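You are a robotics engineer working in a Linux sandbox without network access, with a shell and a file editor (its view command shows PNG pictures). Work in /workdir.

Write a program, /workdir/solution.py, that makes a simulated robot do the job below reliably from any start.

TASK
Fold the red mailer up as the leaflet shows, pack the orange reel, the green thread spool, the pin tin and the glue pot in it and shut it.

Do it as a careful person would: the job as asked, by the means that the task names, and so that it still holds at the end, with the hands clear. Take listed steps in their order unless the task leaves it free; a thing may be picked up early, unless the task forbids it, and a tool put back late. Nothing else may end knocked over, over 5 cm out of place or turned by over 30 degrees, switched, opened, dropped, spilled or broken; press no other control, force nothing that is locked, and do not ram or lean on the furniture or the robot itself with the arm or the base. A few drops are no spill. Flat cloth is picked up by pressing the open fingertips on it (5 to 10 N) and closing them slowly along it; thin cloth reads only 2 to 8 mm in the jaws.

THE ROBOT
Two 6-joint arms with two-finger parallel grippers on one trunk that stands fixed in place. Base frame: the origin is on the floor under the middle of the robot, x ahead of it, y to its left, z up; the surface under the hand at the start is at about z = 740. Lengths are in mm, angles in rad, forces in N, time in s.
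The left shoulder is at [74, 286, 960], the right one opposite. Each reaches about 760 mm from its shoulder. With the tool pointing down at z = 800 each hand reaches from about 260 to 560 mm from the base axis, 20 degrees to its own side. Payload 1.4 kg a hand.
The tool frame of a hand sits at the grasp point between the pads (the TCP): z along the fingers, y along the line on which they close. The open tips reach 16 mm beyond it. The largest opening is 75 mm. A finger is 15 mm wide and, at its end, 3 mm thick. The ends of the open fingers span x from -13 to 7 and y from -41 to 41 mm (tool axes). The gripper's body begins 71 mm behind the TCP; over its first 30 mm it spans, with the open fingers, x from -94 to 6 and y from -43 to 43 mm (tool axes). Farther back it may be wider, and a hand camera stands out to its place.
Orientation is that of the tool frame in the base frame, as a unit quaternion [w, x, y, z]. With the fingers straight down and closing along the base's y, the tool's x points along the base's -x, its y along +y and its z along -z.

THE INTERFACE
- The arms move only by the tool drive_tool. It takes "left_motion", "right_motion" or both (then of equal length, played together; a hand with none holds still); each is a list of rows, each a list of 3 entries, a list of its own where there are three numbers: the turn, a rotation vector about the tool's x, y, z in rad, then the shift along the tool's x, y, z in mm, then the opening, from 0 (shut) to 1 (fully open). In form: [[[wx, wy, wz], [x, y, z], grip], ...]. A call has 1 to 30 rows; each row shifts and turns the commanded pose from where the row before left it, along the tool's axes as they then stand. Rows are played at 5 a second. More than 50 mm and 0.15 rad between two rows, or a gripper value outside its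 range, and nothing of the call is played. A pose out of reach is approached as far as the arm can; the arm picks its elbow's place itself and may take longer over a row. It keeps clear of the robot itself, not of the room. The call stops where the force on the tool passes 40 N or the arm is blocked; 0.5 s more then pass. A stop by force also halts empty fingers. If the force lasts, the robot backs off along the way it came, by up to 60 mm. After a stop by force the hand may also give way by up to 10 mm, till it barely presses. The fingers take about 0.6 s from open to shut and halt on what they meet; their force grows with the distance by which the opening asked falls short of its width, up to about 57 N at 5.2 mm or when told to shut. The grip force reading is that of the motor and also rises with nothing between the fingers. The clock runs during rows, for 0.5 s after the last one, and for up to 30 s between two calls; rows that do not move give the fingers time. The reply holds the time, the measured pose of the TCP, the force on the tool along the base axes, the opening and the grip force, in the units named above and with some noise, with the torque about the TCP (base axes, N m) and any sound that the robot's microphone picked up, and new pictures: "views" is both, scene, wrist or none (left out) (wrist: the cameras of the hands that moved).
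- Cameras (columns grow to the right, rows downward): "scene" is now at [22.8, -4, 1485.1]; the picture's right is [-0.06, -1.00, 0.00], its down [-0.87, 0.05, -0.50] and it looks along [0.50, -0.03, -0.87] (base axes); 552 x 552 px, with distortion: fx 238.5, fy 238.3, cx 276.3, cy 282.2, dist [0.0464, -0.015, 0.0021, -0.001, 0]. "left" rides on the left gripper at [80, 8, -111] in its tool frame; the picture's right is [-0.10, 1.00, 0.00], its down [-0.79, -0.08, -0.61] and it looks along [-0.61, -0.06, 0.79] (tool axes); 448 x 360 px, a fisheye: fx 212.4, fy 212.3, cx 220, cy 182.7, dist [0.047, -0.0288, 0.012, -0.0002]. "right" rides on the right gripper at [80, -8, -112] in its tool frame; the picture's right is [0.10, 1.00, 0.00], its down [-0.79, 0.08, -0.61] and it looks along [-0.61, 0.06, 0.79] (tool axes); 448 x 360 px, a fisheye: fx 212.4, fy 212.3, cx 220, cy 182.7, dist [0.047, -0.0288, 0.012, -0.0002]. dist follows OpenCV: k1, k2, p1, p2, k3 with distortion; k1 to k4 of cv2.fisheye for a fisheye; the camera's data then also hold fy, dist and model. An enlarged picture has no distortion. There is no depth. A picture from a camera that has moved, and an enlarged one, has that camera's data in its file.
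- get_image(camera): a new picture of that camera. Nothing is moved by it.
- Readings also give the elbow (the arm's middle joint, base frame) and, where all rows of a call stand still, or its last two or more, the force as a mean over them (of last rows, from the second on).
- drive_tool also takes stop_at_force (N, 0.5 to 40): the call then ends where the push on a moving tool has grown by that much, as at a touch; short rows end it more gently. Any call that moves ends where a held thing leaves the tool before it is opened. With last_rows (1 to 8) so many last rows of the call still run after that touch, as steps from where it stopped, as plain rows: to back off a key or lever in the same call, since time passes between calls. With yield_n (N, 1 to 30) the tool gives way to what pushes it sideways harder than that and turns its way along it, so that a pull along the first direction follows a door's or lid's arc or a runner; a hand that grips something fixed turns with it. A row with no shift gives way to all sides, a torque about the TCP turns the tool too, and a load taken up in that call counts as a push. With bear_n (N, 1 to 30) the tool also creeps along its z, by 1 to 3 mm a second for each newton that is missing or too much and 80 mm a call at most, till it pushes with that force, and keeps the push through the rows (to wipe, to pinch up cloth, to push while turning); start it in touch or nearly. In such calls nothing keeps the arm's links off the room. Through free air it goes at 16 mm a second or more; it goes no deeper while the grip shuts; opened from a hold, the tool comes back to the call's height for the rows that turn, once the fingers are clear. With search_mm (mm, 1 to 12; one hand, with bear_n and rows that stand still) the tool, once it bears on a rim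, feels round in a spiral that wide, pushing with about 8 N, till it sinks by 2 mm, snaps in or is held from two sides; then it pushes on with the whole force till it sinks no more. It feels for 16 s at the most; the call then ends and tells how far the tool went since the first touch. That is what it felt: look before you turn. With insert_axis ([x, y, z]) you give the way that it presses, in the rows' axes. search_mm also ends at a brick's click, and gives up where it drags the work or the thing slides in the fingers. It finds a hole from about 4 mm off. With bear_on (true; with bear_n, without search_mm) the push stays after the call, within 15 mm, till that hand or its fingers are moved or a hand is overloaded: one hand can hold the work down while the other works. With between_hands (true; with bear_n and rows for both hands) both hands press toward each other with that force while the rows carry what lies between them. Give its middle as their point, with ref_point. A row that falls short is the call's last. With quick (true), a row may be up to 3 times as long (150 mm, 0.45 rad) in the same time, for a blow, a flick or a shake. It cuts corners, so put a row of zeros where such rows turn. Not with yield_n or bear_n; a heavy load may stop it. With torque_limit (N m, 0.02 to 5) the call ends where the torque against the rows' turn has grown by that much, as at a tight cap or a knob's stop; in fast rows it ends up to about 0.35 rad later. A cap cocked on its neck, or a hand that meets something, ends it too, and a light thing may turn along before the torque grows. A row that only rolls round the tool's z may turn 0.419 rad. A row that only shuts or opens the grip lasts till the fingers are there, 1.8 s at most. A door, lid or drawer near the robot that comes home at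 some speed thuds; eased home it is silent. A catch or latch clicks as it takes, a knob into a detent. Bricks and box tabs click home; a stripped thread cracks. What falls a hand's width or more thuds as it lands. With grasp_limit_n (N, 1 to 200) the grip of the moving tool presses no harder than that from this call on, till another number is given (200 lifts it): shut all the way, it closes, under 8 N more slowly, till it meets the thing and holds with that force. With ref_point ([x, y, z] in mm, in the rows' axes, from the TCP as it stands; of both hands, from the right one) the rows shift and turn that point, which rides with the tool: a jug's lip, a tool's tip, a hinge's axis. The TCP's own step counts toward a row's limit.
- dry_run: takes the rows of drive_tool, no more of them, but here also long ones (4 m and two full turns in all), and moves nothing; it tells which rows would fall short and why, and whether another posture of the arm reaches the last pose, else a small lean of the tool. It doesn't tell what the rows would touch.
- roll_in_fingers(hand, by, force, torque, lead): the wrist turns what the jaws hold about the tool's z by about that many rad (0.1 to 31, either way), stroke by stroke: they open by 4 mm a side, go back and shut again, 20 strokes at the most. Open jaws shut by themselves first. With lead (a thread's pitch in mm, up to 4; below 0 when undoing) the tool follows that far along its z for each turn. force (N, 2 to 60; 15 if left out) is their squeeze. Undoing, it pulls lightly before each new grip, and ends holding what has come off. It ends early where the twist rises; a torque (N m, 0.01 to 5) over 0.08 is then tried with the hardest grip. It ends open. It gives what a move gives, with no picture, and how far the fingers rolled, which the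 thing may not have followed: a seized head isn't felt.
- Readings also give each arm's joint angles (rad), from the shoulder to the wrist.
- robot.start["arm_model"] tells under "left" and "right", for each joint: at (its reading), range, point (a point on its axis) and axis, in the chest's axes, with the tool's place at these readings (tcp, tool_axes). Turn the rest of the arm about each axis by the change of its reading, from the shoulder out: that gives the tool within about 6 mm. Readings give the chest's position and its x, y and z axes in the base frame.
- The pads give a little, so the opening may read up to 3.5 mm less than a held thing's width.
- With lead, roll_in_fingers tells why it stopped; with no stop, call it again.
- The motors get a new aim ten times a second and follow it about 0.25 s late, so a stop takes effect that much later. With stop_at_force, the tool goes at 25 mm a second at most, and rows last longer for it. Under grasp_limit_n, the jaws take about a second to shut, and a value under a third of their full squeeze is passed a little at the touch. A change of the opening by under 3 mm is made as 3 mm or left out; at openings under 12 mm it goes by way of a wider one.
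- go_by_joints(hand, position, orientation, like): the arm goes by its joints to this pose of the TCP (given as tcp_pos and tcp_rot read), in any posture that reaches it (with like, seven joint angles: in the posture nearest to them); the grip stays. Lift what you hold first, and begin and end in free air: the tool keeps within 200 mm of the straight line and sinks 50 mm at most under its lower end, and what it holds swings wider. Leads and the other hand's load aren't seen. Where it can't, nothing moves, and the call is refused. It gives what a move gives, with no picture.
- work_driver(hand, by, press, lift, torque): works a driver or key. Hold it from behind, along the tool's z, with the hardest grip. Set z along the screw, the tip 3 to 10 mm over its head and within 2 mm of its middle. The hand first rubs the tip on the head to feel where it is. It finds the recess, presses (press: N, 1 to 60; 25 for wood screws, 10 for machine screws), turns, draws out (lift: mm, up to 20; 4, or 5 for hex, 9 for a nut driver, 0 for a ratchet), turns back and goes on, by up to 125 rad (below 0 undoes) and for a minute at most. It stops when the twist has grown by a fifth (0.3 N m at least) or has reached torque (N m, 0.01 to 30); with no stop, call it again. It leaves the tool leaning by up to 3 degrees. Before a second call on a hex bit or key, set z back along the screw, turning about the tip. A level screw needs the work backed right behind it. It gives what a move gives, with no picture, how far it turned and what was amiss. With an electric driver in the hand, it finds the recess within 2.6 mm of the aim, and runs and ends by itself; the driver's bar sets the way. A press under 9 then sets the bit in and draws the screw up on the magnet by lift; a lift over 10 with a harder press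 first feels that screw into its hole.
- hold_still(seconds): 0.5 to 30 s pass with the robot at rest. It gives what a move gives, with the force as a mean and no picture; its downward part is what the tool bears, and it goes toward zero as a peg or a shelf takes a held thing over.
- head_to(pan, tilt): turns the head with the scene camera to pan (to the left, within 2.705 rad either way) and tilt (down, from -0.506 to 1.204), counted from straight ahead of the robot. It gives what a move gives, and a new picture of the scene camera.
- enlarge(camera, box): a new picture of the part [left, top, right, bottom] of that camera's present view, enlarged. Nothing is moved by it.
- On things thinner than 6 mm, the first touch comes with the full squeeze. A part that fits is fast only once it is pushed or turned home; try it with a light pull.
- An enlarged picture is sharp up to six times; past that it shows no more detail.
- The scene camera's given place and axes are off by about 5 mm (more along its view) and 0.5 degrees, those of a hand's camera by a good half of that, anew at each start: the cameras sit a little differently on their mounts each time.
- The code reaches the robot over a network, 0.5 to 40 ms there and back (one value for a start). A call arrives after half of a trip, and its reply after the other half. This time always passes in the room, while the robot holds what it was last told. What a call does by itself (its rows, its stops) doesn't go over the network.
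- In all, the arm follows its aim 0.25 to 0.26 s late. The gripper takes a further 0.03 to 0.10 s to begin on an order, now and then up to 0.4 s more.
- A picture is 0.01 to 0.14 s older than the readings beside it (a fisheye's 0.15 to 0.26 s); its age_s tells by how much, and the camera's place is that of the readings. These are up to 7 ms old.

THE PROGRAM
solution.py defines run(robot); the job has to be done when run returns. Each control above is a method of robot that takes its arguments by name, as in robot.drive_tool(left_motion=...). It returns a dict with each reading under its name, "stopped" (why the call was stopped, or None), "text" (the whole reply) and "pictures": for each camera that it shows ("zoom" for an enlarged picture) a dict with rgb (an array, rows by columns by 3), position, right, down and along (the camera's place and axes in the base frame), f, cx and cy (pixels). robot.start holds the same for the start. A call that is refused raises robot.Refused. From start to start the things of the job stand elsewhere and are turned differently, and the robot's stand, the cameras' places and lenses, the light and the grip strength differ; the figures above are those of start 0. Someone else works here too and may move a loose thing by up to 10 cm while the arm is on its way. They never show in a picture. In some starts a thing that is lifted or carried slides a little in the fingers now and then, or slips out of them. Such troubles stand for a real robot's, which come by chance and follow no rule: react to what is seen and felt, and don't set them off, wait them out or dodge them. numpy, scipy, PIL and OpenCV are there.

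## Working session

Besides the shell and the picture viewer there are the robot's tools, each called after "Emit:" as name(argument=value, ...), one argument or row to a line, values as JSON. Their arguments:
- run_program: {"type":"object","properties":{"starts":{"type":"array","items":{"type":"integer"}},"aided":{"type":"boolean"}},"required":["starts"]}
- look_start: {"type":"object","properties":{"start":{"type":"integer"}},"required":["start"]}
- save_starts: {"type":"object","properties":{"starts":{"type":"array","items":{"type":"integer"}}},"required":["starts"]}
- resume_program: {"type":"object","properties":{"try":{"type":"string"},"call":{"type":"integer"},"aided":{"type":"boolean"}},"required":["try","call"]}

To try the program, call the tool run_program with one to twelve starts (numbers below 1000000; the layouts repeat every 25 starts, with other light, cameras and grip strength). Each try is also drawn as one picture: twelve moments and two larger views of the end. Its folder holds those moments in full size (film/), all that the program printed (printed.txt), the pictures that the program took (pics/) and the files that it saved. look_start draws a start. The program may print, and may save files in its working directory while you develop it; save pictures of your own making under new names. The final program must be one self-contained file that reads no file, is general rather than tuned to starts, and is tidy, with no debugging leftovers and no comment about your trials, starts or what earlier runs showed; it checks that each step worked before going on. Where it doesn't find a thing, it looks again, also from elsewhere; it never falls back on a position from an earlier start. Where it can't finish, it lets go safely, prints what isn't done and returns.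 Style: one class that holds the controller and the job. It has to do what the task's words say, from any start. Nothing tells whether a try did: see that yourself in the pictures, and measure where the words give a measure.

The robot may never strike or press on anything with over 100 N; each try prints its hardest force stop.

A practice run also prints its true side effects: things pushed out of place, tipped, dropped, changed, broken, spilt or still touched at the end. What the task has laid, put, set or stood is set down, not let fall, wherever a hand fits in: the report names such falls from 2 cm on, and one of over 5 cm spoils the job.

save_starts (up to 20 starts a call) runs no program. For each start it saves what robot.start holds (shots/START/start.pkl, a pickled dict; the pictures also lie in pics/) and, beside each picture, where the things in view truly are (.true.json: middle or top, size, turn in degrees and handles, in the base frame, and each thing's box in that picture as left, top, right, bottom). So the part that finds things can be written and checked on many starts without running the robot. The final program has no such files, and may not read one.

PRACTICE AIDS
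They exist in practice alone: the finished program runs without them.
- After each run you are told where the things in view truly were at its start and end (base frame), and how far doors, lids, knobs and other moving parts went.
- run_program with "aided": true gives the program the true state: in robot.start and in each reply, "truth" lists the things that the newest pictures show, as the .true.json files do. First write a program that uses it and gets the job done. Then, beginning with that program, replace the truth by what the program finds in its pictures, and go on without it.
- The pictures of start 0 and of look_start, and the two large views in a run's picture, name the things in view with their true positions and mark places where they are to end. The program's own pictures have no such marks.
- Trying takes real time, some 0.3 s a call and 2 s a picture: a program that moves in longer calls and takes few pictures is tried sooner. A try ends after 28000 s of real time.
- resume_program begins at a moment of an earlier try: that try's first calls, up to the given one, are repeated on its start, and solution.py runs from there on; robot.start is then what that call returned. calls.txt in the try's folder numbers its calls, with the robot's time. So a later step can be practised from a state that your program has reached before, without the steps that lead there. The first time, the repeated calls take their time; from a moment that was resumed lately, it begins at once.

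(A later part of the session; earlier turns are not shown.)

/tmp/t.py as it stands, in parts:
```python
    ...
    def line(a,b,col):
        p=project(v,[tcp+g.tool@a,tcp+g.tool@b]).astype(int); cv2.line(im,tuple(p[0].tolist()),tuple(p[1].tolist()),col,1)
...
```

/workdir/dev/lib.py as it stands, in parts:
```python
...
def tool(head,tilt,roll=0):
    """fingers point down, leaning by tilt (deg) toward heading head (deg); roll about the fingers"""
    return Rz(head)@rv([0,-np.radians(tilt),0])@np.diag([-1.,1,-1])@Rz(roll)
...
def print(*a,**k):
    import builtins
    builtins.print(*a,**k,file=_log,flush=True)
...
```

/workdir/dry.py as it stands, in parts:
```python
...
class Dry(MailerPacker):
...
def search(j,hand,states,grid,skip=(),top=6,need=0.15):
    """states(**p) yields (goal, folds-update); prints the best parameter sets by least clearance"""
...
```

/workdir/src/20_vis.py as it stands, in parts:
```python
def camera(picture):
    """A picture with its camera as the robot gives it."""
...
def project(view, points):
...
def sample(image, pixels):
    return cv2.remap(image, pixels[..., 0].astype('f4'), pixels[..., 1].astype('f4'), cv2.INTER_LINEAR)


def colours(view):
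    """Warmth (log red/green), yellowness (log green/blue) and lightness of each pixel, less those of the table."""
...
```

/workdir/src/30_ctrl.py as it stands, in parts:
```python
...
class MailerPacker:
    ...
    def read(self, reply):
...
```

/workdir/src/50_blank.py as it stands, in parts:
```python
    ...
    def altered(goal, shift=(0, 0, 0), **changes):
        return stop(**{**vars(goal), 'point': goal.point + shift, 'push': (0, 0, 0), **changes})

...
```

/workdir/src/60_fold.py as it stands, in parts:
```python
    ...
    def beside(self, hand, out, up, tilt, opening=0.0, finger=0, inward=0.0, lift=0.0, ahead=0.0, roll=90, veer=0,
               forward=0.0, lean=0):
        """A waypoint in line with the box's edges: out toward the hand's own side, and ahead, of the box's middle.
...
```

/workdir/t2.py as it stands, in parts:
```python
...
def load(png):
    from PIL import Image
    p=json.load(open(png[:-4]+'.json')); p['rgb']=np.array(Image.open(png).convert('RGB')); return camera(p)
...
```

```bash
cd /workdir; cat src/60_fold.py
```

```text
    # ---------------------------------------------------------------- folding

    def beside(self, hand, out, up, tilt, opening=0.0, finger=0, inward=0.0, lift=0.0, ahead=0.0, roll=90, veer=0,
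               forward=0.0, lean=0):
        """A waypoint in line with the box's edges: out toward the hand's own side, and ahead, of the box's middle.

        The hand leans inward, turned forward by veer. With roll 90 its fingers are one behind the other,
        the outer one being finger 1; with roll 0 they are side by side.
        """
        side, axes = SIDE[hand], spin((self.pose[2] + 45) % 90 - 45)
        return stop(self.at([0, 0, 0]) + axes @ [ahead, side * out, up],
                    axes @ pointing(side * (veer - 90), tilt, -side * roll) @ turn([0, -np.radians(lean), 0]), opening,
                    axes @ [forward, -side * inward, lift], side * finger)

    def on_arc(self, hand, hinge, angle, radius, tilt, squeeze=0.0, drive=0.0, **options):
        """A waypoint on an arc round a hinge (out, up), pushing toward the hinge (squeeze) and along the arc (drive)."""
        cos, sin = np.cos(np.radians(angle)), np.sin(np.radians(angle))
        return self.beside(hand, hinge[0] + radius * cos, hinge[1] + radius * sin, tilt,
                           inward=squeeze * cos + drive * sin, lift=drive * cos - squeeze * sin, **options)

    def polar(self, hand, hinge, finger=0):
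        """Angle and radius of a fingertip about a hinge (out, up)."""
        side, axes = SIDE[hand], spin((self.pose[2] + 45) % 90 - 45)
        _, out, up = axes.T @ (self.fingertip(hand, side * finger) - self.at([0, 0, 0])) * [1, side, 1] - [0, *hinge]
        return np.degrees(np.arctan2(up, out)), np.hypot(out, up)

    def pry(self, hand, hinge, length, need, squeeze=15.0, ahead=0.0, until=42):
        """Crease a flat panel up by the friction of a fingertip on its edge; need is the force that this takes."""
        def goal(angle, squeeze, drive, radius=length - 2):
            return self.on_arc(hand, (hinge, 2), angle, radius, 15, squeeze, drive, opening=24, finger=1, ahead=ahead)

        self.land(60, **{hand: goal(-2, 0, -1.5, length + 7)})
        self.move(1.2, rest=0, **{hand: goal(-2, 4, -1.5)})
        self.move(3, rest=0, **{hand: goal(-2, squeeze, -2)})
        self.move(3, **{hand: [goal(2, squeeze, need / 2), goal(12, squeeze, need)]})
        for _ in range(6):
            angle, radius = self.polar(hand, (hinge, 2), 1)
            self.where(hand, f'pry {angle:.0f} {radius:.1f}' + self.told())  #DBG
            if angle > until or radius < length - 9:
                break
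            self.move(4, **{hand: goal(angle + 13, squeeze * np.interp(angle, [10, 40], [0.93, 0.67]), need + 1.2)})
        self.move(5, **{hand: [goal(angle, 0, need), goal(angle, 0, 0, length + 8), goal(20, 0, 0, length + 22)]})

    def crush(self, hand, hinge, until, tilt, ahead=0.0):
        """Press a panel that leans inward further down, harder and harder, till it is folded that far."""
        for press in (7, 9, 11, 13, 15, 18):
            goal = self.on_arc(hand, hinge, until + 4, 48, tilt, ahead=ahead)
            self.move(4, **{hand: self.altered(goal, push=(0, 0, -press))})
            self.where(hand, f'crush {self.polar(hand, hinge)[0] % 360:.0f}' + self.told())  #DBG
            if self.polar(hand, hinge)[0] % 360 > until - 4:
                break

    def hold(self, hand, out, tilt, ahead=0.0, brace=3.0):
        """Hold the card down under shut fingers."""
        self.land(**{hand: self.beside(hand, out, CARD, tilt, lift=-25, ahead=ahead)})
        self.move(4, rest=0, **{hand: self.beside(hand, out, CARD, tilt, lift=-25, ahead=ahead, inward=brace)})

    def lift_flap(self):
        """Crease the tuck flap up a little, so that a finger gets under the lid."""
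        self.hold('left', -165, 40, brace=6)
        self.pry('right', 225.2, 52.8, 3.2)
        self.rise(*HANDS)
        self.stand_back()
        self.folds['flap'] = 25
        self.survey({'flap': 40})

    def raise_walls(self):
        """Fold the front and the back wall well past upright, so that they stay up."""
        def front(angle, radius, tilt=35, drive=0.0):
            return self.on_arc('left', (56.5, 2), angle, radius, tilt, 0, drive, ahead=-25)

        def back(angle, radius, tilt, drive=0.0):
            return self.on_arc('right', (56.5, 2), angle, radius, tilt, 0, drive)

        self.hold('right', 30, 45, -25)
        self.pry('left', 56.5, 58.5, 4.5, ahead=-25)
        self.move(8, rest=0, left=[front(8, 76), front(6, 50)])
        self.move(5, left=[front(25, 47, 35, 4), front(50, 47, 40, 4), front(75, 47, 50, 4), front(100, 47, 58, 4),
                           front(120, 48, 62, 4), front(140, 49, 62, 7)])
        self.move(4, left=self.altered(front(152, 46, 62), push=(0, 0, -9)))
        self.where('left', 'pressed'); self.peek()  #DBG
        self.rise('right')
        self.crush('left', (56.5, 2), 169, 54, -25)
        self.move(4, left=self.altered(front(156, 46, 62), push=(0, 0, -8)))
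        self.where('left', 'alone'); self.peek()  #DBG
        flap = np.radians(self.folds['flap'])
        depth = 163 + 52.8 * (np.cos(flap) - 0.55 * np.sin(flap))
        self.land(right=back(0.5, 232, 54))
        for way in ([back(0.5, depth, 54), back(7, depth - 10, 64, 1), back(20, 172, 68, 1.3)],
                    [back(35, 155, 68, 1.3), back(50, 145, 68, 1.3), back(70, 120, 62, 1.5), back(85, 80, 55, 2)],
                    [back(98, 52, 50, 3), back(115, 48, 42, 4)], [back(134, 47, 32, 5)]):
            self.move(6, right=way)
        self.move(6, right=self.altered(back(138, 46, 28), push=(0, 0, -6)))
        self.move(10, left=[front(135, 49, 62, 1), front(105, 48, 62), front(70, 48, 62), front(20, 130, 55)])
        self.peek()  #DBG
        self.crush('right', (56.5, 2), 169, 28)
        self.move(8, rest=0, right=[back(130, 50, 38, 1), back(100, 52, 48), back(70, 56, 50), back(50, 130, 45)])
        self.rise('left')
        self.stand_back()
        self.folds.update({'front': 88, 'back': 88, **{ear: -18 for ear in EARS}})
        self.survey({'back': 30, 'front': 20, **{ear: 20 for ear in EARS}})

    def carry(self, target):
        """Take the box by its front wall and slide it to a pose, in as many grips as the wrist needs."""
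        def grip(pose, roll):
            return stop(spin(pose[2]) @ [0, -56.5, 30] + [*pose[:2], TABLE], pointing(pose[2], 0, roll), 0)

        for _ in range(4):
            wanted = np.r_[target[:2] - self.pose[:2], wrap(target[2] - self.pose[2])]
            if np.abs(wanted / [10, 12, 4]).max() < 1:
                return True
            poses = np.linspace(self.pose, self.pose + wanted, 10)
            ways = [list(takewhile(lambda goal: self.posture('left', goal)[1] > 0.1,
                                   (grip(pose, roll) for pose in poses))) for roll in (0, 180)]
            way = max(ways, key=len)
            self.swing(rest=0, left=self.altered(way[0], (-30, 170, 60), opening=40))
            self.move(15, left=[self.altered(way[0], (0, 0, 50), opening=40), self.altered(way[0], opening=40)])
            self.move(10, rest=2, left=way[0])
            self.where('left', 'gripped'); self.peek()  #DBG
            self.pose = poses[len(way) - 1]
            self.move(10, left=[self.altered(goal, (0, 0, 1)) for goal in way])
            self.move(10, left=self.altered(way[-1], opening=30))
            self.move(15, rest=0, left=[self.altered(way[-1], (0, 0, 50), opening=30),
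                                        self.altered(way[-1], (-30, 170, 60), opening=30)])
            self.stand_back('left')
            self.survey({'back': 10})
        return False

    def aside(self, hand, goal):
        """A waypoint level with a goal, but out at the hand's own side of the box."""
        return self.altered(goal, (0, 230 * SIDE[hand] + self.pose[1] - goal.point[1], 0))

    def pin_floor(self, hand, out, veer=90, brace=0.0):
        """Hold the box down by its floor, reaching in over the front wall."""
        goal = self.beside(hand, out, CARD, 35, lift=-22, roll=0, veer=veer, ahead=10)
        self.swing(rest=0, **{hand: self.aside(hand, self.drawn_back(goal, 80))})
        self.move(rest=0, **{hand: self.drawn_back(goal, 80)})
        self.move(12, rest=0, **{hand: self.altered(goal, (0, 0, 10))})
        self.move(4, **{hand: [self.altered(goal), goal]})
        self.move(4, **{hand: self.beside(hand, out, CARD, 35, lift=-22, roll=0, veer=veer, ahead=10, inward=brace)})
        self.where(hand, 'hold')  #DBG
        self.survey()

    def withdraw(self, hand):
        """Take a hand out of the box and stand back with it."""
        self.rise(hand, by=80)
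        self.move(rest=0, **{hand: self.aside(hand, self.arms[hand].goal)})
        self.stand_back(hand)

    def turn_ears(self, hand):
        """Sweep both ears on this hand's side inward, well past square, while the other hand holds the floor."""
        def goal(end, angle, radius, drive=0.0, up=18.0):
            cos, sin = np.cos(np.radians(angle)), np.sin(np.radians(angle))
            return self.beside(hand, 90 + radius * cos, up, 57, inward=drive * sin, forward=-end * drive * cos,
                               ahead=end * (56.5 - radius * sin), veer=np.clip(angle, 0, 42 if end > 0 else 10))

        other = OTHER[hand]
        self.pin_floor(other, 30)
        for end, name in ((1, 'back ear'), (-1, 'front ear')):
            self.swing(rest=0, **{hand: goal(end, -20, 130, up=70)})
            self.move(15, rest=0, **{hand: [goal(end, -45, 90), goal(end, -75, 52)]})
            self.follow(hand, [goal(end, angle, 36, np.clip(angle / 20 + 1, 0, 1.5))
                               for angle in (-45, -22, 0, 22, 44, 66, 88, 108, 126, 140, 150, 156 + 2 * end)])
            self.where(hand, 'ear'); self.peek()  #DBG
            self.folds[name, -SIDE[hand]] = 88
            self.move(8, rest=0, **{hand: [goal(end, 125, 34, up=30), goal(end, 85, 30, up=42), goal(end, 50, 35, up=48),
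                                           goal(end, 10, 130, up=80)]})
            self.where(hand, 'left' + self.told())  #DBG
        self.stand_back(hand)
        self.withdraw(other)
        self.survey()

    def square_walls(self, hand):
        """Nudge the back and the front wall upright, so that their ears lie low enough for a side to close over them."""
        def back(out, ahead, forward=0.0):
            return self.beside(hand, out, 100, 42, ahead=ahead, forward=forward)

        def front(out, up, ahead, forward=0.0):
            return self.beside(hand, out, up, 45, ahead=ahead, forward=forward, veer=50, roll=0)

        self.swing(rest=0, **{hand: back(190, 110)})
        self.move(15, rest=0, **{hand: back(100, 115)})
        self.follow(hand, [back(100, ahead, -0.5) for ahead in (80, 72, 68, 66, 65)])
        self.where(hand, 'back' + self.told())  #DBG
        self.move(12, rest=0, **{hand: [back(100, 90), back(200, 90), back(200, 0)]})
        self.where(hand, 'back' + self.told())  #DBG
        self.swing(rest=0, **{hand: front(130, 70, -95)})
        self.move(15, rest=0, **{hand: front(70, 45, -80)})
        self.move(5, **{hand: front(65, 45, -58, 4)})
        self.where(hand, 'front' + self.told())  #DBG
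        self.move(12, rest=0, **{hand: [front(70, 45, -80), front(130, 70, -95)]})
        self.where(hand, 'front' + self.told())  #DBG

    def roll_side(self, hand):
        """Raise the side on this hand's side, and roll its inner wall over the ears till its tabs click."""
        def arc(height, angle, radius, opening=0, drive=1.0, pull=0.0):
            return self.on_arc(hand, (93.3, height), angle, radius, 45, -pull, drive, opening=opening, finger=-1,
                               lean=31, ahead=-5)

        def astride(out, up, tilt, opening):
            return self.beside(hand, out, up, tilt, opening, 1, lean=31, ahead=-5)

        other, side = OTHER[hand], -SIDE[hand]
        self.pin_floor(other, 36, 82, 3)
        if self.folds['outer', -side] < 85:
            self.square_walls(hand)
        self.pry(hand, 159, 58, 2.5, 10)
        self.peek()  #DBG
        self.move(10, rest=0, **{hand: [arc(2, 10, 150, drive=0), arc(2, 2, 140, drive=0)]})
        self.move(6, **{hand: [arc(2, 3, 112, drive=0), arc(2, 18, 102), arc(2, 38, 96), arc(2, 58, 91),
                               arc(2, 78, 88, 30), arc(2, 92, 88, 66)]})
        self.where(hand, 'up'); self.peek()  #DBG
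        self.follow(hand, [arc(60, angle, radius, 66, 3.5, 1.5) for angle, radius in
                           ((108, 32), (125, 35), (143, 39), (161, 43), (178, 46))])
        self.where(hand, 'over' + self.told())  #DBG
        self.move(4, **{hand: [astride(95, 17, 32, 56), astride(95, 14, 22, 46), astride(96, 12, 15, 39)]})
        self.where(hand, 'astride'); self.peek()  #DBG
        self.withdraw(other)
        self.heard = ''
        self.move(4, **{hand: astride(104, 10, -7, 36)})
        for opening in (29, 23, 18, 14, 11):
            self.grip(hand, opening)
            self.where(hand, f'pinch {self.reply[hand + "_gripper_force"]} ' + self.told())  #DBG
            if self.heard.count('click') >= 2:
                break
        self.grip(hand, 34)
        self.withdraw(hand)
        self.folds.update({(name, side): 90 for name in ('outer', 'top', 'inner', 'front ear', 'back ear')})
        self.survey()
        self.press_side(hand)

    def press_side(self, hand):
        """Press a side's inner wall down till its tabs are home."""
        def goal(up, press=0):
            return self.beside(hand, 85, up, 20, lift=-press, roll=-90, veer=90)

        self.swing(rest=0, **{hand: self.aside(hand, goal(120))})
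        self.move(rest=0, **{hand: [goal(120), goal(75)]})
        self.follow(hand, [goal(72), goal(70)])
        for press in (4, 10, 16):
            self.move(4, **{hand: goal(62, press)})
            self.where(hand, f'press {press}' + self.told())  #DBG
        self.withdraw(hand)
        self.survey()

    def turn_wing(self, hand):
        """Sweep the lid's wing on this hand's side forward, well past square."""
        def goal(angle, radius, drive=0.0):
            cos, sin = np.cos(np.radians(angle)), np.sin(np.radians(angle))
            return self.beside(hand, 82 + radius * cos, 100, 45, inward=drive * sin, forward=-drive * cos,
                               ahead=58 - radius * sin, veer=np.clip(angle, 0, 48))

        other = OTHER[hand]
        self.pin_floor(other, 30)
        self.swing(rest=0, **{hand: goal(-18, 120)})
        self.move(15, rest=0, **{hand: [goal(-40, 60), goal(-50, 40)]})
        self.follow(hand, [goal(angle, 33, np.clip(angle / 15 + 1.5, 0, 2.5))
                           for angle in (-22, 0, 22, 44, 66, 88, 108, 126, 142, 156, 168, 174)])
        self.where(hand, 'wing'); self.peek()  #DBG
        self.folds['wing', -SIDE[hand]] = 82
        self.move(8, rest=0, **{hand: [goal(140, 33), goal(115, 33), goal(80, 35), goal(45, 45), goal(25, 130)]})
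        self.stand_back(hand)
        self.where(hand, 'left' + self.told())  #DBG
        self.withdraw(other)
        self.survey({('wing', -SIDE[hand]): 30, 'lid': 10, 'flap': 15})
```

```bash
cd /workdir; cat dry.py; echo ------; cat off.py; echo -----; cat t2.py | head -40; echo ----; cat mont.py; echo ---; cat ex/p1.py; ls ex runs | head -120
```

```text
exec(open('/workdir/off.py').read())
import inspect
from scipy.spatial import cKDTree
def slab(sections, n=6):
    """sections: (z, x0, x1, y0, y1); surface samples"""
    pts=[]
    for a,b in zip(sections,sections[1:]):
        for t in np.linspace(0,1,int(abs(b[0]-a[0])/n)+2):
            z,x0,x1,y0,y1=np.array(a)+t*(np.array(b)-np.array(a))
            xs=np.linspace(x0,x1,int((x1-x0)/n)+2); ys=np.linspace(y0,y1,int(abs(y1-y0)/n)+2)
            pts+=[(x,y,z) for x in xs for y in (y0,y1)]+[(x,y,z) for y in ys for x in (x0,x1)]
    return np.array(pts)
FING=np.vstack([slab([(16,-3,7,0,3),(0,-13,7,0,6),(-30,-45,7,0,10),(-60,-85,6,0,8)]),slab([(0,-8,4,0,6),(-55,-30,4,0,36),(-70,-30,4,0,36)])])
BODY=slab([(-71,-94,6,-43,43),(-101,-94,6,-43,43)],8)
CAM=np.vstack([slab([(-105,72,100,-20,20),(-135,72,100,-20,20)],8),np.linspace((-20,0,-125),(70,0,-115),12)])
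def rod(a,b,r):
    d=(b-a)/np.linalg.norm(b-a); u=np.cross(d,[.3,.5,.81]); u/=np.linalg.norm(u); v=np.cross(d,u)
    t=np.linspace(0,2*np.pi,20,False)
    return (np.linspace(a,b,int(np.linalg.norm(b-a)/12)+2)[:,None]+r*(np.cos(t)[:,None]*u+np.sin(t)[:,None]*v)).reshape(-1,3)
def hull(hand,goal):
    q,m=joints_for(hand,tcp_of(goal),goal.tool); tcp,tool,P,A=chain(hand,q); tcp,tool=tcp_of(goal),goal.tool
    f=np.vstack([(FING+[0,goal.opening/2,0])*[1,s,1] for s in (1,-1)])
    W=lambda p:p@tool.T+tcp
    return m,q,{'finger':W(f[f[:,2]<-8]),'body':W(BODY),'cam':W(CAM),
      'wrist':np.vstack([rod(W(np.array([-44,0,-101.])),P[4],30),rod(P[4]-38*A[4]*SIDE[hand],P[4]+98*A[4]*SIDE[hand],33),rod(P[3]+20*A[4]*SIDE[hand],P[4]+70*A[4]*SIDE[hand],25),rod(P[3]-40*A[3],P[3]+40*A[3],34)]),'fore':rod(P[2],P[3],36)}
def gaps(pts,pose,folds):
    out={}
    for name,(axes,origin) in panel_frames(pose,folds).items():
        l=(pts-origin)@axes; o=cv2.convexHull(PANELS[name][2].astype('f4'))[:,0]; e=np.roll(o,-1,0)-o
        n=e[:,::-1]*[1,-1]/np.linalg.norm(e,axis=1,keepdims=True); n*=-np.sign(((o.mean(0)-o)*n).sum(1))[:,None]
        d=np.maximum((l[:,:2]@n.T-(o*n).sum(1)).max(1),0)
        out[name]=np.hypot(d,np.maximum(np.abs(l[:,2]-1.5)-1.5,0)).min()
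    out['table']=pts[:,2].min()-TABLE
    return out
def nm(k): return k if isinstance(k,str) else k[0]+'+-'[k[1]<0]
class Dry(MailerPacker):
    limit=8; skip=('floor',)
    def __init__(s,pose,**folds):
        s.reply={h+"_gripper_force":0 for h in HANDS}; s.calls=0; s.truth={}; s.heard=''; s.table_edge=300
        s.arms={h:SimpleNamespace(model=SimpleNamespace(seat=np.eye(3),shift=np.zeros(3)),goal=s.parked(h),width=3,adrift=False,force=np.zeros(3)) for h in HANDS}
        s.pose=np.array(pose,float); s.folds=dict(FLAT)
        for k in s.folds:
            n=(k if isinstance(k,str) else k[0]).split()[-1]
            if n in folds: s.folds[k]=folds[n]
    def log(s,*a): pass
    def told(s,*a): return ''
    def survey(s,*a,**k): return True
    def peek(s,*a): pass
    def where(s,*a): pass
    def checkpoint(s,*a): pass
    def call(s,*a,**k): return {}
    def fingertip(s,h,finger=0):
        g=s.arms[h].goal; return tcp_of(g)+g.tool@[0,finger*g.opening/2,TIP]
    def polar(s,*a,**k): return 45,58
    def check(s,h,g,worst):
        m,q,parts=hull(h,g)
        if m<worst.get(h[0]+'m',(9,))[0]: worst[h[0]+'m']=(m,int(np.minimum(q-JOINT_MIN,JOINT_MAX-q).argmin())+1)
        for p,pts in parts.items():
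            for k,d in gaps(pts,s.pose,s.folds).items():
                if d<(s.limit if not s.swinging else 22) and k not in s.skip: key=f'{h[0]}.{p}/{nm(k)}'; worst[key]=min(worst.get(key,99),round(d))
        return np.vstack(list(parts.values()))
    def play(s,paths,rest=1,**o):
        worst={}; s.swinging=inspect.stack()[1].function=='swing'
        for goals in zip(*paths.values()):
            for h,g in zip(paths,goals): s.arms[h].goal=g
            P={h:s.check(h,s.arms[h].goal,worst if h in paths else {}) for h in HANDS}
            d=cKDTree(P['left']).query(P['right'],distance_upper_bound=30)[0].min()
            if d<25: worst['arms']=min(worst.get('arms',99),round(d))
        fr=[f for f in inspect.stack()[1:] if f.function not in ('move','swing','play','land','rise','stand_back','follow')][0]
        ms={k:f'{v[0]:.2f}(j{v[1]})' for k,v in worst.items() if k in('lm','rm') and v[0]<0.1}
        rest={k:v for k,v in worst.items() if k not in('lm','rm')}
        if ms or rest: print(fr.function,fr.lineno,inspect.stack()[1].function,ms or '',str(rest).replace("'",''))
        return True
import itertools
def search(j,hand,states,grid,skip=(),top=6,need=0.15):
    """states(**p) yields (goal, folds-update); prints the best parameter sets by least clearance"""
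    res=[]
    for vals in itertools.product(*grid.values()):
        p=dict(zip(grid,vals)); S=list(states(**p)); m=min(joints_for(hand,tcp_of(g),g.tool)[1] for g,_ in S)
        if m<need: continue
        w=(99,'')
        for i,(g,f) in enumerate(S):
            parts=hull(hand,g)[2]; parts.pop('fore')
            for n,pts in parts.items():
                for k,d in gaps(pts,j.pose,{**j.folds,**f}).items():
                    if (n,k) not in skip and d<w[0]: w=(d,f'{n}/{nm(k)}@{i}')
            if len(res)>top and w[0]<res[top][0]: break
        res.append((round(float(w[0]),1),round(float(m),2),w[1],p)); res.sort(key=lambda r:-r[0])
    for r in res[:top]: print(r)

def overlay(png,items,out='/workdir/pics/m1.png',zoom=2):
    import json; from PIL import Image
    p=json.load(open(png[:-4]+'.json')); p['rgb']=np.array(Image.open(png).convert('RGB')); v=camera(p)
    im=cv2.resize((255*(p['rgb']/255)**.6).astype('u1'),None,fx=zoom,fy=zoom)
    for h,g in items:
        for c,pts in zip([(255,255,0),(0,255,0),(0,255,255),(255,0,255),(0,0,255)],hull(h,g)[2].values()):
            for u in project(v,pts)[::2]*zoom: cv2.circle(im,tuple(u.astype(int).tolist()),1,c,-1)
    Image.fromarray(im).save(out)
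------
import glob
exec(''.join(open(f).read() for f in sorted(glob.glob('/workdir/src/*.py')) if '99_' not in f))
-----
exec(open('dry.py').read())
import json
def load(png):
    from PIL import Image
    p=json.load(open(png[:-4]+'.json')); p['rgb']=np.array(Image.open(png).convert('RGB')); return camera(p)
rows=[]
for s in range(25):
    T={t['name']:t for f in glob.glob(f'shots/{s}/pics/*.true.json') for t in (lambda d:d if isinstance(d,list) else d['things'])(json.load(open(f)))}
    for c in ('scene','left','right'):
        v=load(f'shots/{s}/pics/000_{c}.png'); r,g,b=np.log(cv2.GaussianBlur(v.rgb.astype('f4'),(0,0),0.7)+2).transpose(2,0,1); t=np.dstack([r-g,g-b,g])
        G=np.stack(np.meshgrid(np.arange(320,560,10.),np.arange(-500,500,10.),[740.]),-1)[:,:,0]
        x=sample(t,project(v,G)).reshape(-1,3); x=x[(x[:,2]>np.percentile(x[:,2],50))&(x[:,0]<0.65)&(x[:,1]>0.1)]
        rows.append(np.median(x,0) if len(x)>50 else [np.nan]*3)
rows=np.array(rows); np.set_printoptions(precision=2); print(np.nanpercentile(rows,[0,5,50,95,100],0))
j=Dry([410,0,-90],front=91,back=91,flap=26,ear=88,outer=90,top=90,inner=90,wing=90)
def S(out,ahead,w):
    def st(tilt,veer):
        g=j.beside('right',out,8,tilt,w+8,ahead=ahead,roll=0,veer=veer); d=g.tool[:,2]
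        g=j.altered(g,4*d*[1,1,0])
        for by in (0,30,60): yield j.altered(g,-by*d+[0,0,by*0.1]),{}
    print((out,ahead,w),end=' '); search(j,'right',st,dict(tilt=range(18,47,4),veer=range(60,101,10)),skip=[('finger','floor'),('finger','table')],top=1)
for a in [(0,18,54),(15,18,54),(25,12,54),(15,5,54),(25,18,38),(32,12,38),(20,-15,44),(30,-15,44),(30,-20,34),(40,-15,34),(0,-20,44),(0,-10,44)]: S(*a)
----
import sys,glob,os
from PIL import Image,ImageDraw
# usage: mont.py run pattern[,pattern] cols size
run=sorted(glob.glob('/workdir/runs/*'))[-1] if sys.argv[1]=='last' else sorted(glob.glob('/workdir/runs/'+sys.argv[1]+'*'))[-1]
fs=sorted(sum([glob.glob(run+'/pics/'+p+'.png')+glob.glob(run+'/'+p+'.png') for p in sys.argv[2].split(',')],[]))
cols=int(sys.argv[3]); S=int(sys.argv[4])
if len(sys.argv)>5: fs=eval('fs['+sys.argv[5]+']')
ims=[Image.open(f).convert('RGB') for f in fs]
H=max(int(m.size[1]*S/m.size[0]) for m in ims)
W=Image.new('RGB',(S*cols,H*((len(fs)+cols-1)//cols)))
for i,(f,m) in enumerate(zip(fs,ims)):
    m=m.resize((S,int(m.size[1]*S/m.size[0])),Image.LANCZOS).point(lambda v:int(255*(v/255)**0.7))
    ImageDraw.Draw(m).text((3,3),os.path.basename(f)[:-4],fill=(0,255,255))
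    W.paste(m,((i%cols)*S,(i//cols)*H))
W.save('/workdir/pics/m1.png'); print(run,len(fs),W.size)
---

def run(robot):
    j=MailerPacker(robot); j.restore()
    try:
        j.mute=('ear','wall'); j.press_lid(); j.checkpoint('shut')
    except Setback as e: j.peek()
ex:
c1.py
c2.py
d1.py
p1.py
p2.py

runs:
003_start24
004_start24
005_start17
005_start24
006_start24
006_start49
007_start24
008_start24
009_start24
010_start24
011_start24
012_start24
013_start24
014_start0
014_start13
014_start2
014_start20
015_start0
015_start20
016_start24
017_start24
018_start24
019_start24
020_start24
021_start24
022_start24
023_start24
024_start24
025_start24
026_start24
027_start24
028_start24
029_start24
030_start24
031_start24
032_start24
033_start24
034_start24
035_start24
036_start24
037_start24
038_start24
039_start24
040_start24
041_start24
042_start24
043_start24
044_start24
045_start24
046_start24
047_start24
048_start24
049_start24
050_start24
051_start24
052_start24
053_start24
054_start24
055_start24
056_start24
057_start24
058_start24
059_start24
060_start24
061_start24
062_start1
062_start10
062_start12
```

View /workdir/start0/pics/000_scene.png

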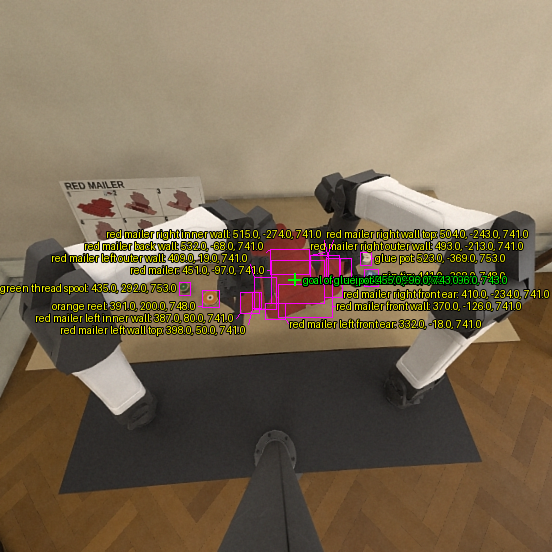

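```bash
cd /workdir; ls runs/062_start1/pics | grep png; cat ex/d1.py; cat runs/062_start1/log.txt | cut -c1-250; python3 - <<'E'
import json,glob
import numpy as np
for s in range(25):
    T={t['name']:t for f in glob.glob(f'shots/{s}/pics/*.true.json') for t in (lambda d:d if isinstance(d,list) else d['things'])(json.load(open(f)))}
    m=T.get('red mailer')
    def c(n):
        t=T.get(n); 
        if not t: return '-'
        p=t.get('centre') or t.get('top'); return f"({p[0]:.0f},{p[1]:.0f})"
    print(s, c('red mailer'), round(m['yaw']), *[c(n) for n in ('orange reel','green thread spool','pin tin','glue pot')], round(T['pin tin']['yaw']) if 'pin tin' in T else '', [ (n,c(n)) for n in T if n not in ('red mailer','orange reel','green thread spool','pin tin','glue pot') and 'mailer' not in n and ('centre' in T[n] or 'top' in T[n])])
E
```

```text
000_left.png
000_right.png
000_scene.png
001_scene.png
006_scene.png
007_zoom.png
008_zoom.png
009_zoom.png
010_zoom.png
013_left.png
015_left.png
019_right.png
022_right.png
026_zoom.png

def run(robot):
    j=MailerPacker(robot); j.table_edge=300
    j.call('head_to',pan=0,tilt=1.0)
    j.stand_back()
    for h in HANDS: j.anchor(h)
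    j.log(j.find_blank()); j.log(j.calibrate())
    j.log(j.slide_blank(np.array([400,30,180.]))); j.checkpoint('B')
    j.fold_front('left'); j.checkpoint('front')
    j.fold_back('right')
    j.raise_back('right'); j.checkpoint('back')
#5 orange reel [315.  -1. 748.] -70.0
#6 green thread spool [376. 106. 753.] -172.0
#7 pin tin [ 357. -501.  748.] 108.0
#8 glue pot [ 519. -448.  753.] 169.0
#19 0.420533971592174
0 (451,-97) -70 (391,200) (435,292) (441,-368) (523,-369) -40 []
1 (479,-229) -32 (315,-1) (376,106) (357,-501) (519,-448) 108 []
2 (475,-39) 80 (267,203) (379,257) (363,-286) (577,-236) 83 []
3 (475,-125) 100 (268,217) (360,155) (254,-371) (365,-428) -78 []
4 (422,-47) -74 (388,238) (548,208) (320,-359) (427,-370) 100 []
5 (426,31) -86 (574,230) (436,372) (379,-299) (532,-209) 17 []
6 (417,49) -95 (315,293) (551,243) (341,-292) (575,-150) 142 []
7 (485,-96) -94 (454,232) (350,134) (527,-379) (637,-408) 38 []
8 (436,107) -90 (599,316) (366,457) (590,-193) (357,-196) 52 []
9 (422,54) -94 (495,340) (360,349) (463,-319) (240,-205) 98 []
10 (476,43) 158 (419,251) (546,239) (764,-145) (511,-327) -47 []
11 (396,-145) -81 (459,253) (539,73) (489,-415) (708,-226) 164 []
12 (373,-74) 115 (407,182) (369,300) (464,-344) (314,-416) -51 []
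13 (337,-34) -105 (446,334) (328,351) (312,-332) (457,-304) 51 []
14 (386,-66) -84 (506,219) (349,288) (556,-287) (337,-383) -102 []
15 (435,49) -92 (306,387) (444,341) (585,-143) (262,-189) -105 []
16 (407,78) -111 (296,398) (435,336) (534,-257) (448,-187) -82 []
17 (452,-166) -95 (600,36) (654,167) (576,-361) (476,-450) -97 []
18 (498,-161) 66 (488,201) (523,111) (413,-429) (701,-281) 74 []
19 (475,-85) 148 (380,207) (501,142) (408,-482) (608,-337) 101 []
20 (521,46) 146 (313,358) (298,229) (404,-301) (549,-244) -32 []
21 (395,3) -121 (348,242) (626,182) (640,-233) (577,-407) -152 []
22 (473,-121) -131 (453,323) (383,176) (345,-474) (466,-423) 64 []
23 (438,-148) -71 (340,304) (448,196) (453,-434) (672,-258) -78 []
24 (441,-41) -75 (335,239) (521,208) (342,-353) (505,-315) -68 [('leaflet', '(750,379)')]
```

```bash
cd /workdir; cat > t3.py <<'E'
exec(open('dry.py').read())
j=Dry([410,0,-90],front=91,back=91,flap=26,ear=88,outer=90,top=90,inner=90,wing=90)
def S(out,ahead,w,shift=0):
    def st(tilt,veer):
        g=j.beside('right',out,8,tilt,w+8,ahead=ahead,roll=0,veer=veer); d=g.tool[:,2]
        h=d*[1,1,0]/np.linalg.norm(d[:2])
        g=j.altered(g,4*d*[1,1,0]-shift*h)
        for by in (0,30,60): yield j.altered(g,-by*d+[0,0,by*0.1]),{}
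    print((out,ahead,w,shift),end=' '); search(j,'right',st,dict(tilt=range(22,51,4),veer=range(40,101,10)),skip=[('finger','floor'),('finger','table')],top=1)
for a in [(-25,22,54),(-33,22,54),(-40,24,54),(-30,30,56,8),(-38,30,56,8),(-40,22,38,12),(-48,22,38,12),(-35,26,44),(-45,28,44),(-25,-13,44),(-30,-15,34),(-35,-10,34),(-45,28,34),(0,-25,56,-10)]: S(*a)
E
time python3 t3.py
```

```text
(-25, 22, 54, 0) (2.5, 0.38, 'body/lid@0', {'tilt': 42, 'veer': 70})
(-33, 22, 54, 0) (2.2, 0.38, 'body/wing-@0', {'tilt': 42, 'veer': 70})
(-40, 24, 54, 0) (0.0, 0.79, 'finger/back@0', {'tilt': 22, 'veer': 40})
(-30, 30, 56, 8) (2.0, 0.38, 'body/lid@0', {'tilt': 42, 'veer': 70})
(-38, 30, 56, 8) (1.4, 0.36, 'finger/front@0', {'tilt': 46, 'veer': 70})
(-40, 22, 38, 12) (0.0, 0.74, 'finger/lid@0', {'tilt': 22, 'veer': 40})
(-48, 22, 38, 12) (0.0, 0.74, 'finger/lid@0', {'tilt': 22, 'veer': 40})
(-35, 26, 44, 0) (3.2, 0.38, 'body/wing-@0', {'tilt': 46, 'veer': 70})
(-45, 28, 44, 0) (0.0, 0.81, 'finger/back@0', {'tilt': 22, 'veer': 40})
(-25, -13, 44, 0) (2.5, 0.26, 'finger/inner-@0', {'tilt': 30, 'veer': 90})
(-30, -15, 34, 0) (3.7, 0.29, 'wrist/flap@0', {'tilt': 26, 'veer': 90})
(-35, -10, 34, 0) (0.0, 0.62, 'finger/front@0', {'tilt': 22, 'veer': 40})
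(-45, 28, 34, 0) (0.2, 0.44, 'finger/front@0', {'tilt': 50, 'veer': 60})
(0, -25, 56, -10) (3.2, 0.25, 'finger/front@0', {'tilt': 30, 'veer': 90})
real	0m15.490s
user	0m15.441s
sys	0m0.096s
```

```bash
cd /workdir; python3 mont.py 062_start12 '006_scene,0*_zoom,01*_left,0[12]*_right' 4 330 ':12'; cat runs/062_start12/log.txt | cut -c1-200
```

```text
/workdir/runs/062_start12 9 (1320, 990)
#5 orange reel [407. 182. 748.] -148.0
#6 green thread spool [369. 300. 753.] -48.0
#7 pin tin [ 464. -344.  748.] -51.0
#8 glue pot [ 314. -416.  753.] 65.0
#17 0.420533971592174
```

View /workdir/pics/m1.png

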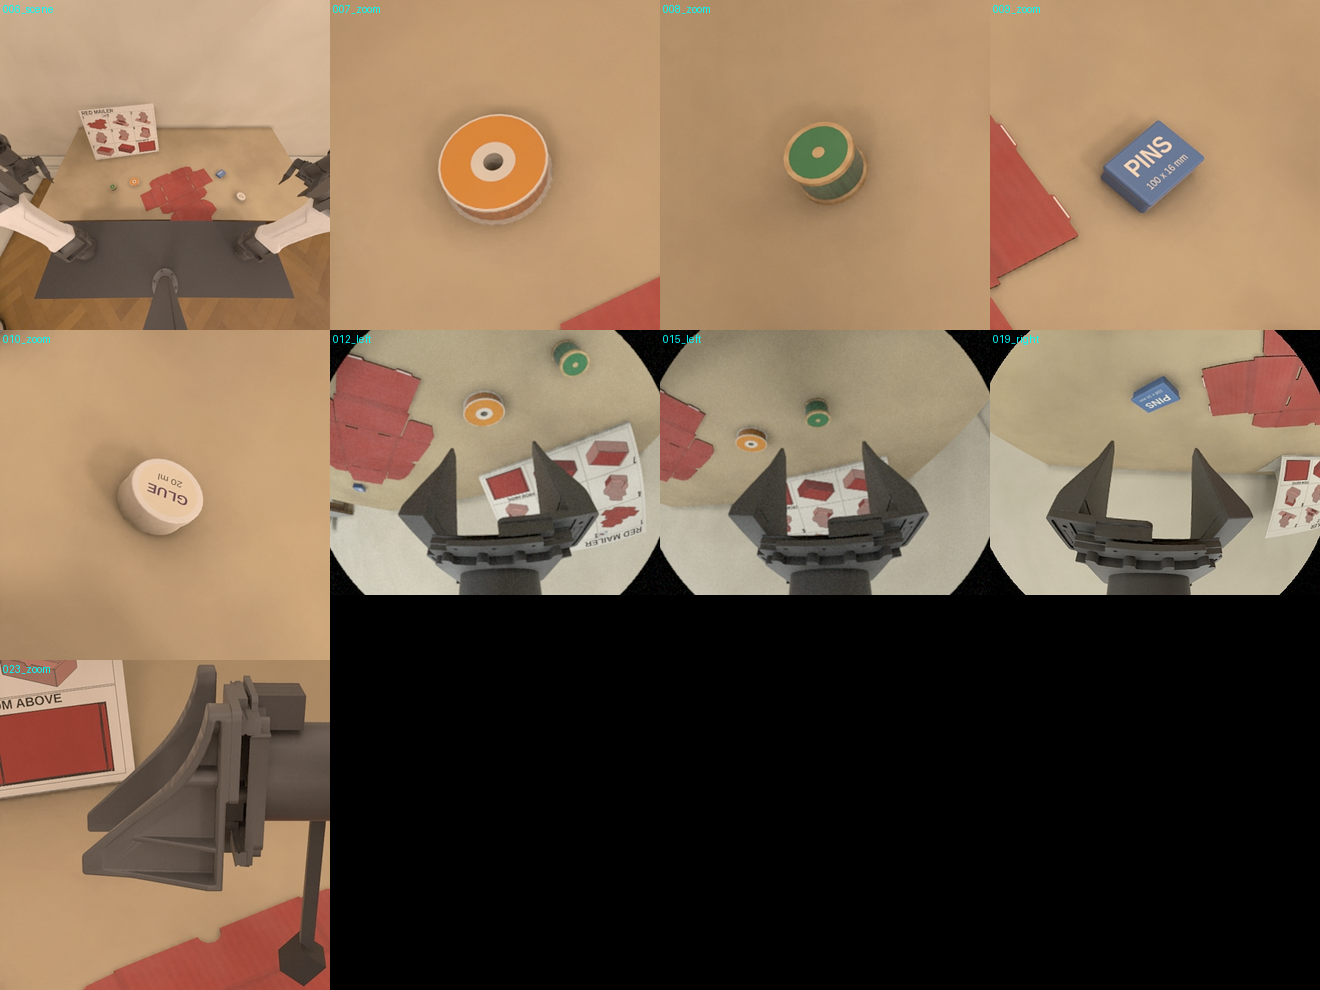

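```bash
cd /workdir; cat > lib.py <<'E'
import json,glob
def load(png):
    from PIL import Image
    p=json.load(open(png[:-4]+'.json')); p['rgb']=np.array(Image.open(png).convert('RGB')); return camera(p)
def truth(s):
    return {t['name']:t for f in glob.glob(f'shots/{s}/pics/*.true.json') for t in (lambda d:d if isinstance(d,list) else d['things'])(json.load(open(f)))}
E
cat > t4.py <<'E'
exec(open('off.py').read()); exec(open('lib.py').read())
np.set_printoptions(precision=2)
N={'orange reel':(54,16),'green thread spool':(34,26),'pin tin':(38,17),'glue pot':(44,26)}
R={n:[] for n in list(N)+['card']}
for s in range(25):
    T=truth(s)
    for c in ('scene','left','right'):
        v=colours(load(f'shots/{s}/pics/000_{c}.png'))
        tt=json.load(open(f'shots/{s}/pics/000_{c}.true.json')); tt=tt if isinstance(tt,list) else tt['things']
        for t in tt:
            n=t['name']
            if n in N and 'box' in t:
                l,tp,r,b=[int(x) for x in t['box']]
                w,h=r-l,b-tp
                P=v.tones[max(tp+h//5,0):b-h//5+1,max(l+w//5,0):r-w//5+1].reshape(-1,3)
                P=P[P[:,2]>-1.3]
                if len(P)>15: R[n].append(np.median(P,0))
        P=v.tones[v.card&(v.tones[...,2]>-1.6)]
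        if len(P)>500: R['card'].append(np.median(P,0))
for n in R: print(n,len(R[n])); print(np.percentile(R[n],[3,10,25,50,75,90,97],0).T)
print(tt[0])
E
python3 t4.py
```

```text
orange reel 69
[[ 0.12  0.19  0.22  0.24  0.28  0.31  0.35]
 [ 0.04  0.13  0.18  0.23  0.33  0.43  0.48]
 [-0.36 -0.29 -0.22 -0.15 -0.11 -0.02  0.1 ]]
green thread spool 68
[[-0.37 -0.34 -0.29 -0.23 -0.16 -0.12 -0.09]
 [ 0.08  0.1   0.13  0.15  0.18  0.24  0.26]
 [-0.47 -0.41 -0.32 -0.27 -0.22 -0.15 -0.02]]
pin tin 67
[[-0.38 -0.37 -0.35 -0.31 -0.27 -0.22 -0.16]
 [-0.6  -0.59 -0.58 -0.54 -0.47 -0.39 -0.3 ]
 [-0.51 -0.38 -0.3  -0.22 -0.18 -0.09  0.02]]
glue pot 66
[[-0.09 -0.08 -0.07 -0.06 -0.03 -0.01  0.  ]
 [-0.18 -0.17 -0.16 -0.15 -0.13 -0.03 -0.02]
 [-0.34 -0.07  0.14  0.22  0.3   0.36  0.51]]
card 75
[[ 0.72  0.73  0.74  0.75  0.76  0.81  0.83]
 [-0.18 -0.17 -0.17 -0.16 -0.15 -0.03 -0.01]
 [-1.04 -0.95 -0.88 -0.83 -0.78 -0.7  -0.55]]
{'name': 'red mailer', 'centre': [441.0, -41.0, 741.0], 'size': [186.0, 113.0, 3.0], 'yaw': -75.0, 'tilt': 0, 'foot_top_z': [740.0, 743.0], 'box': [339, 176, 403, 213]}
```

```bash
cd /workdir; cat > t5.py <<'E'
exec(open('off.py').read()); exec(open('lib.py').read())
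from PIL import Image
G=np.stack(np.meshgrid(np.arange(900,-900,-6.),np.arange(900,100,-6.)),-1)[...,::-1]; G=np.dstack([G,np.full(G.shape[:2],740.)])
ims=[]
for s in range(25):
    v=load(f'shots/{s}/pics/000_scene.png'); im=(255*(sample(v.rgb,project(v,G))/255)**.7).astype('u1').copy()
    for y in (355,-405,465,-515):
        cv2.line(im,(int((900-y)/6),int((900-520)/6)),(int((900-y)/6),int((900-330)/6)),(0,255,0),1)
    cv2.putText(im,str(s),(2,12),0,.45,(0,255,255)); ims.append(im)
Image.fromarray(np.vstack([np.hstack(ims[i:i+5]) for i in range(0,25,5)])).save('pics/m1.png')
E
python3 t5.py
```

```text
(no output)
```

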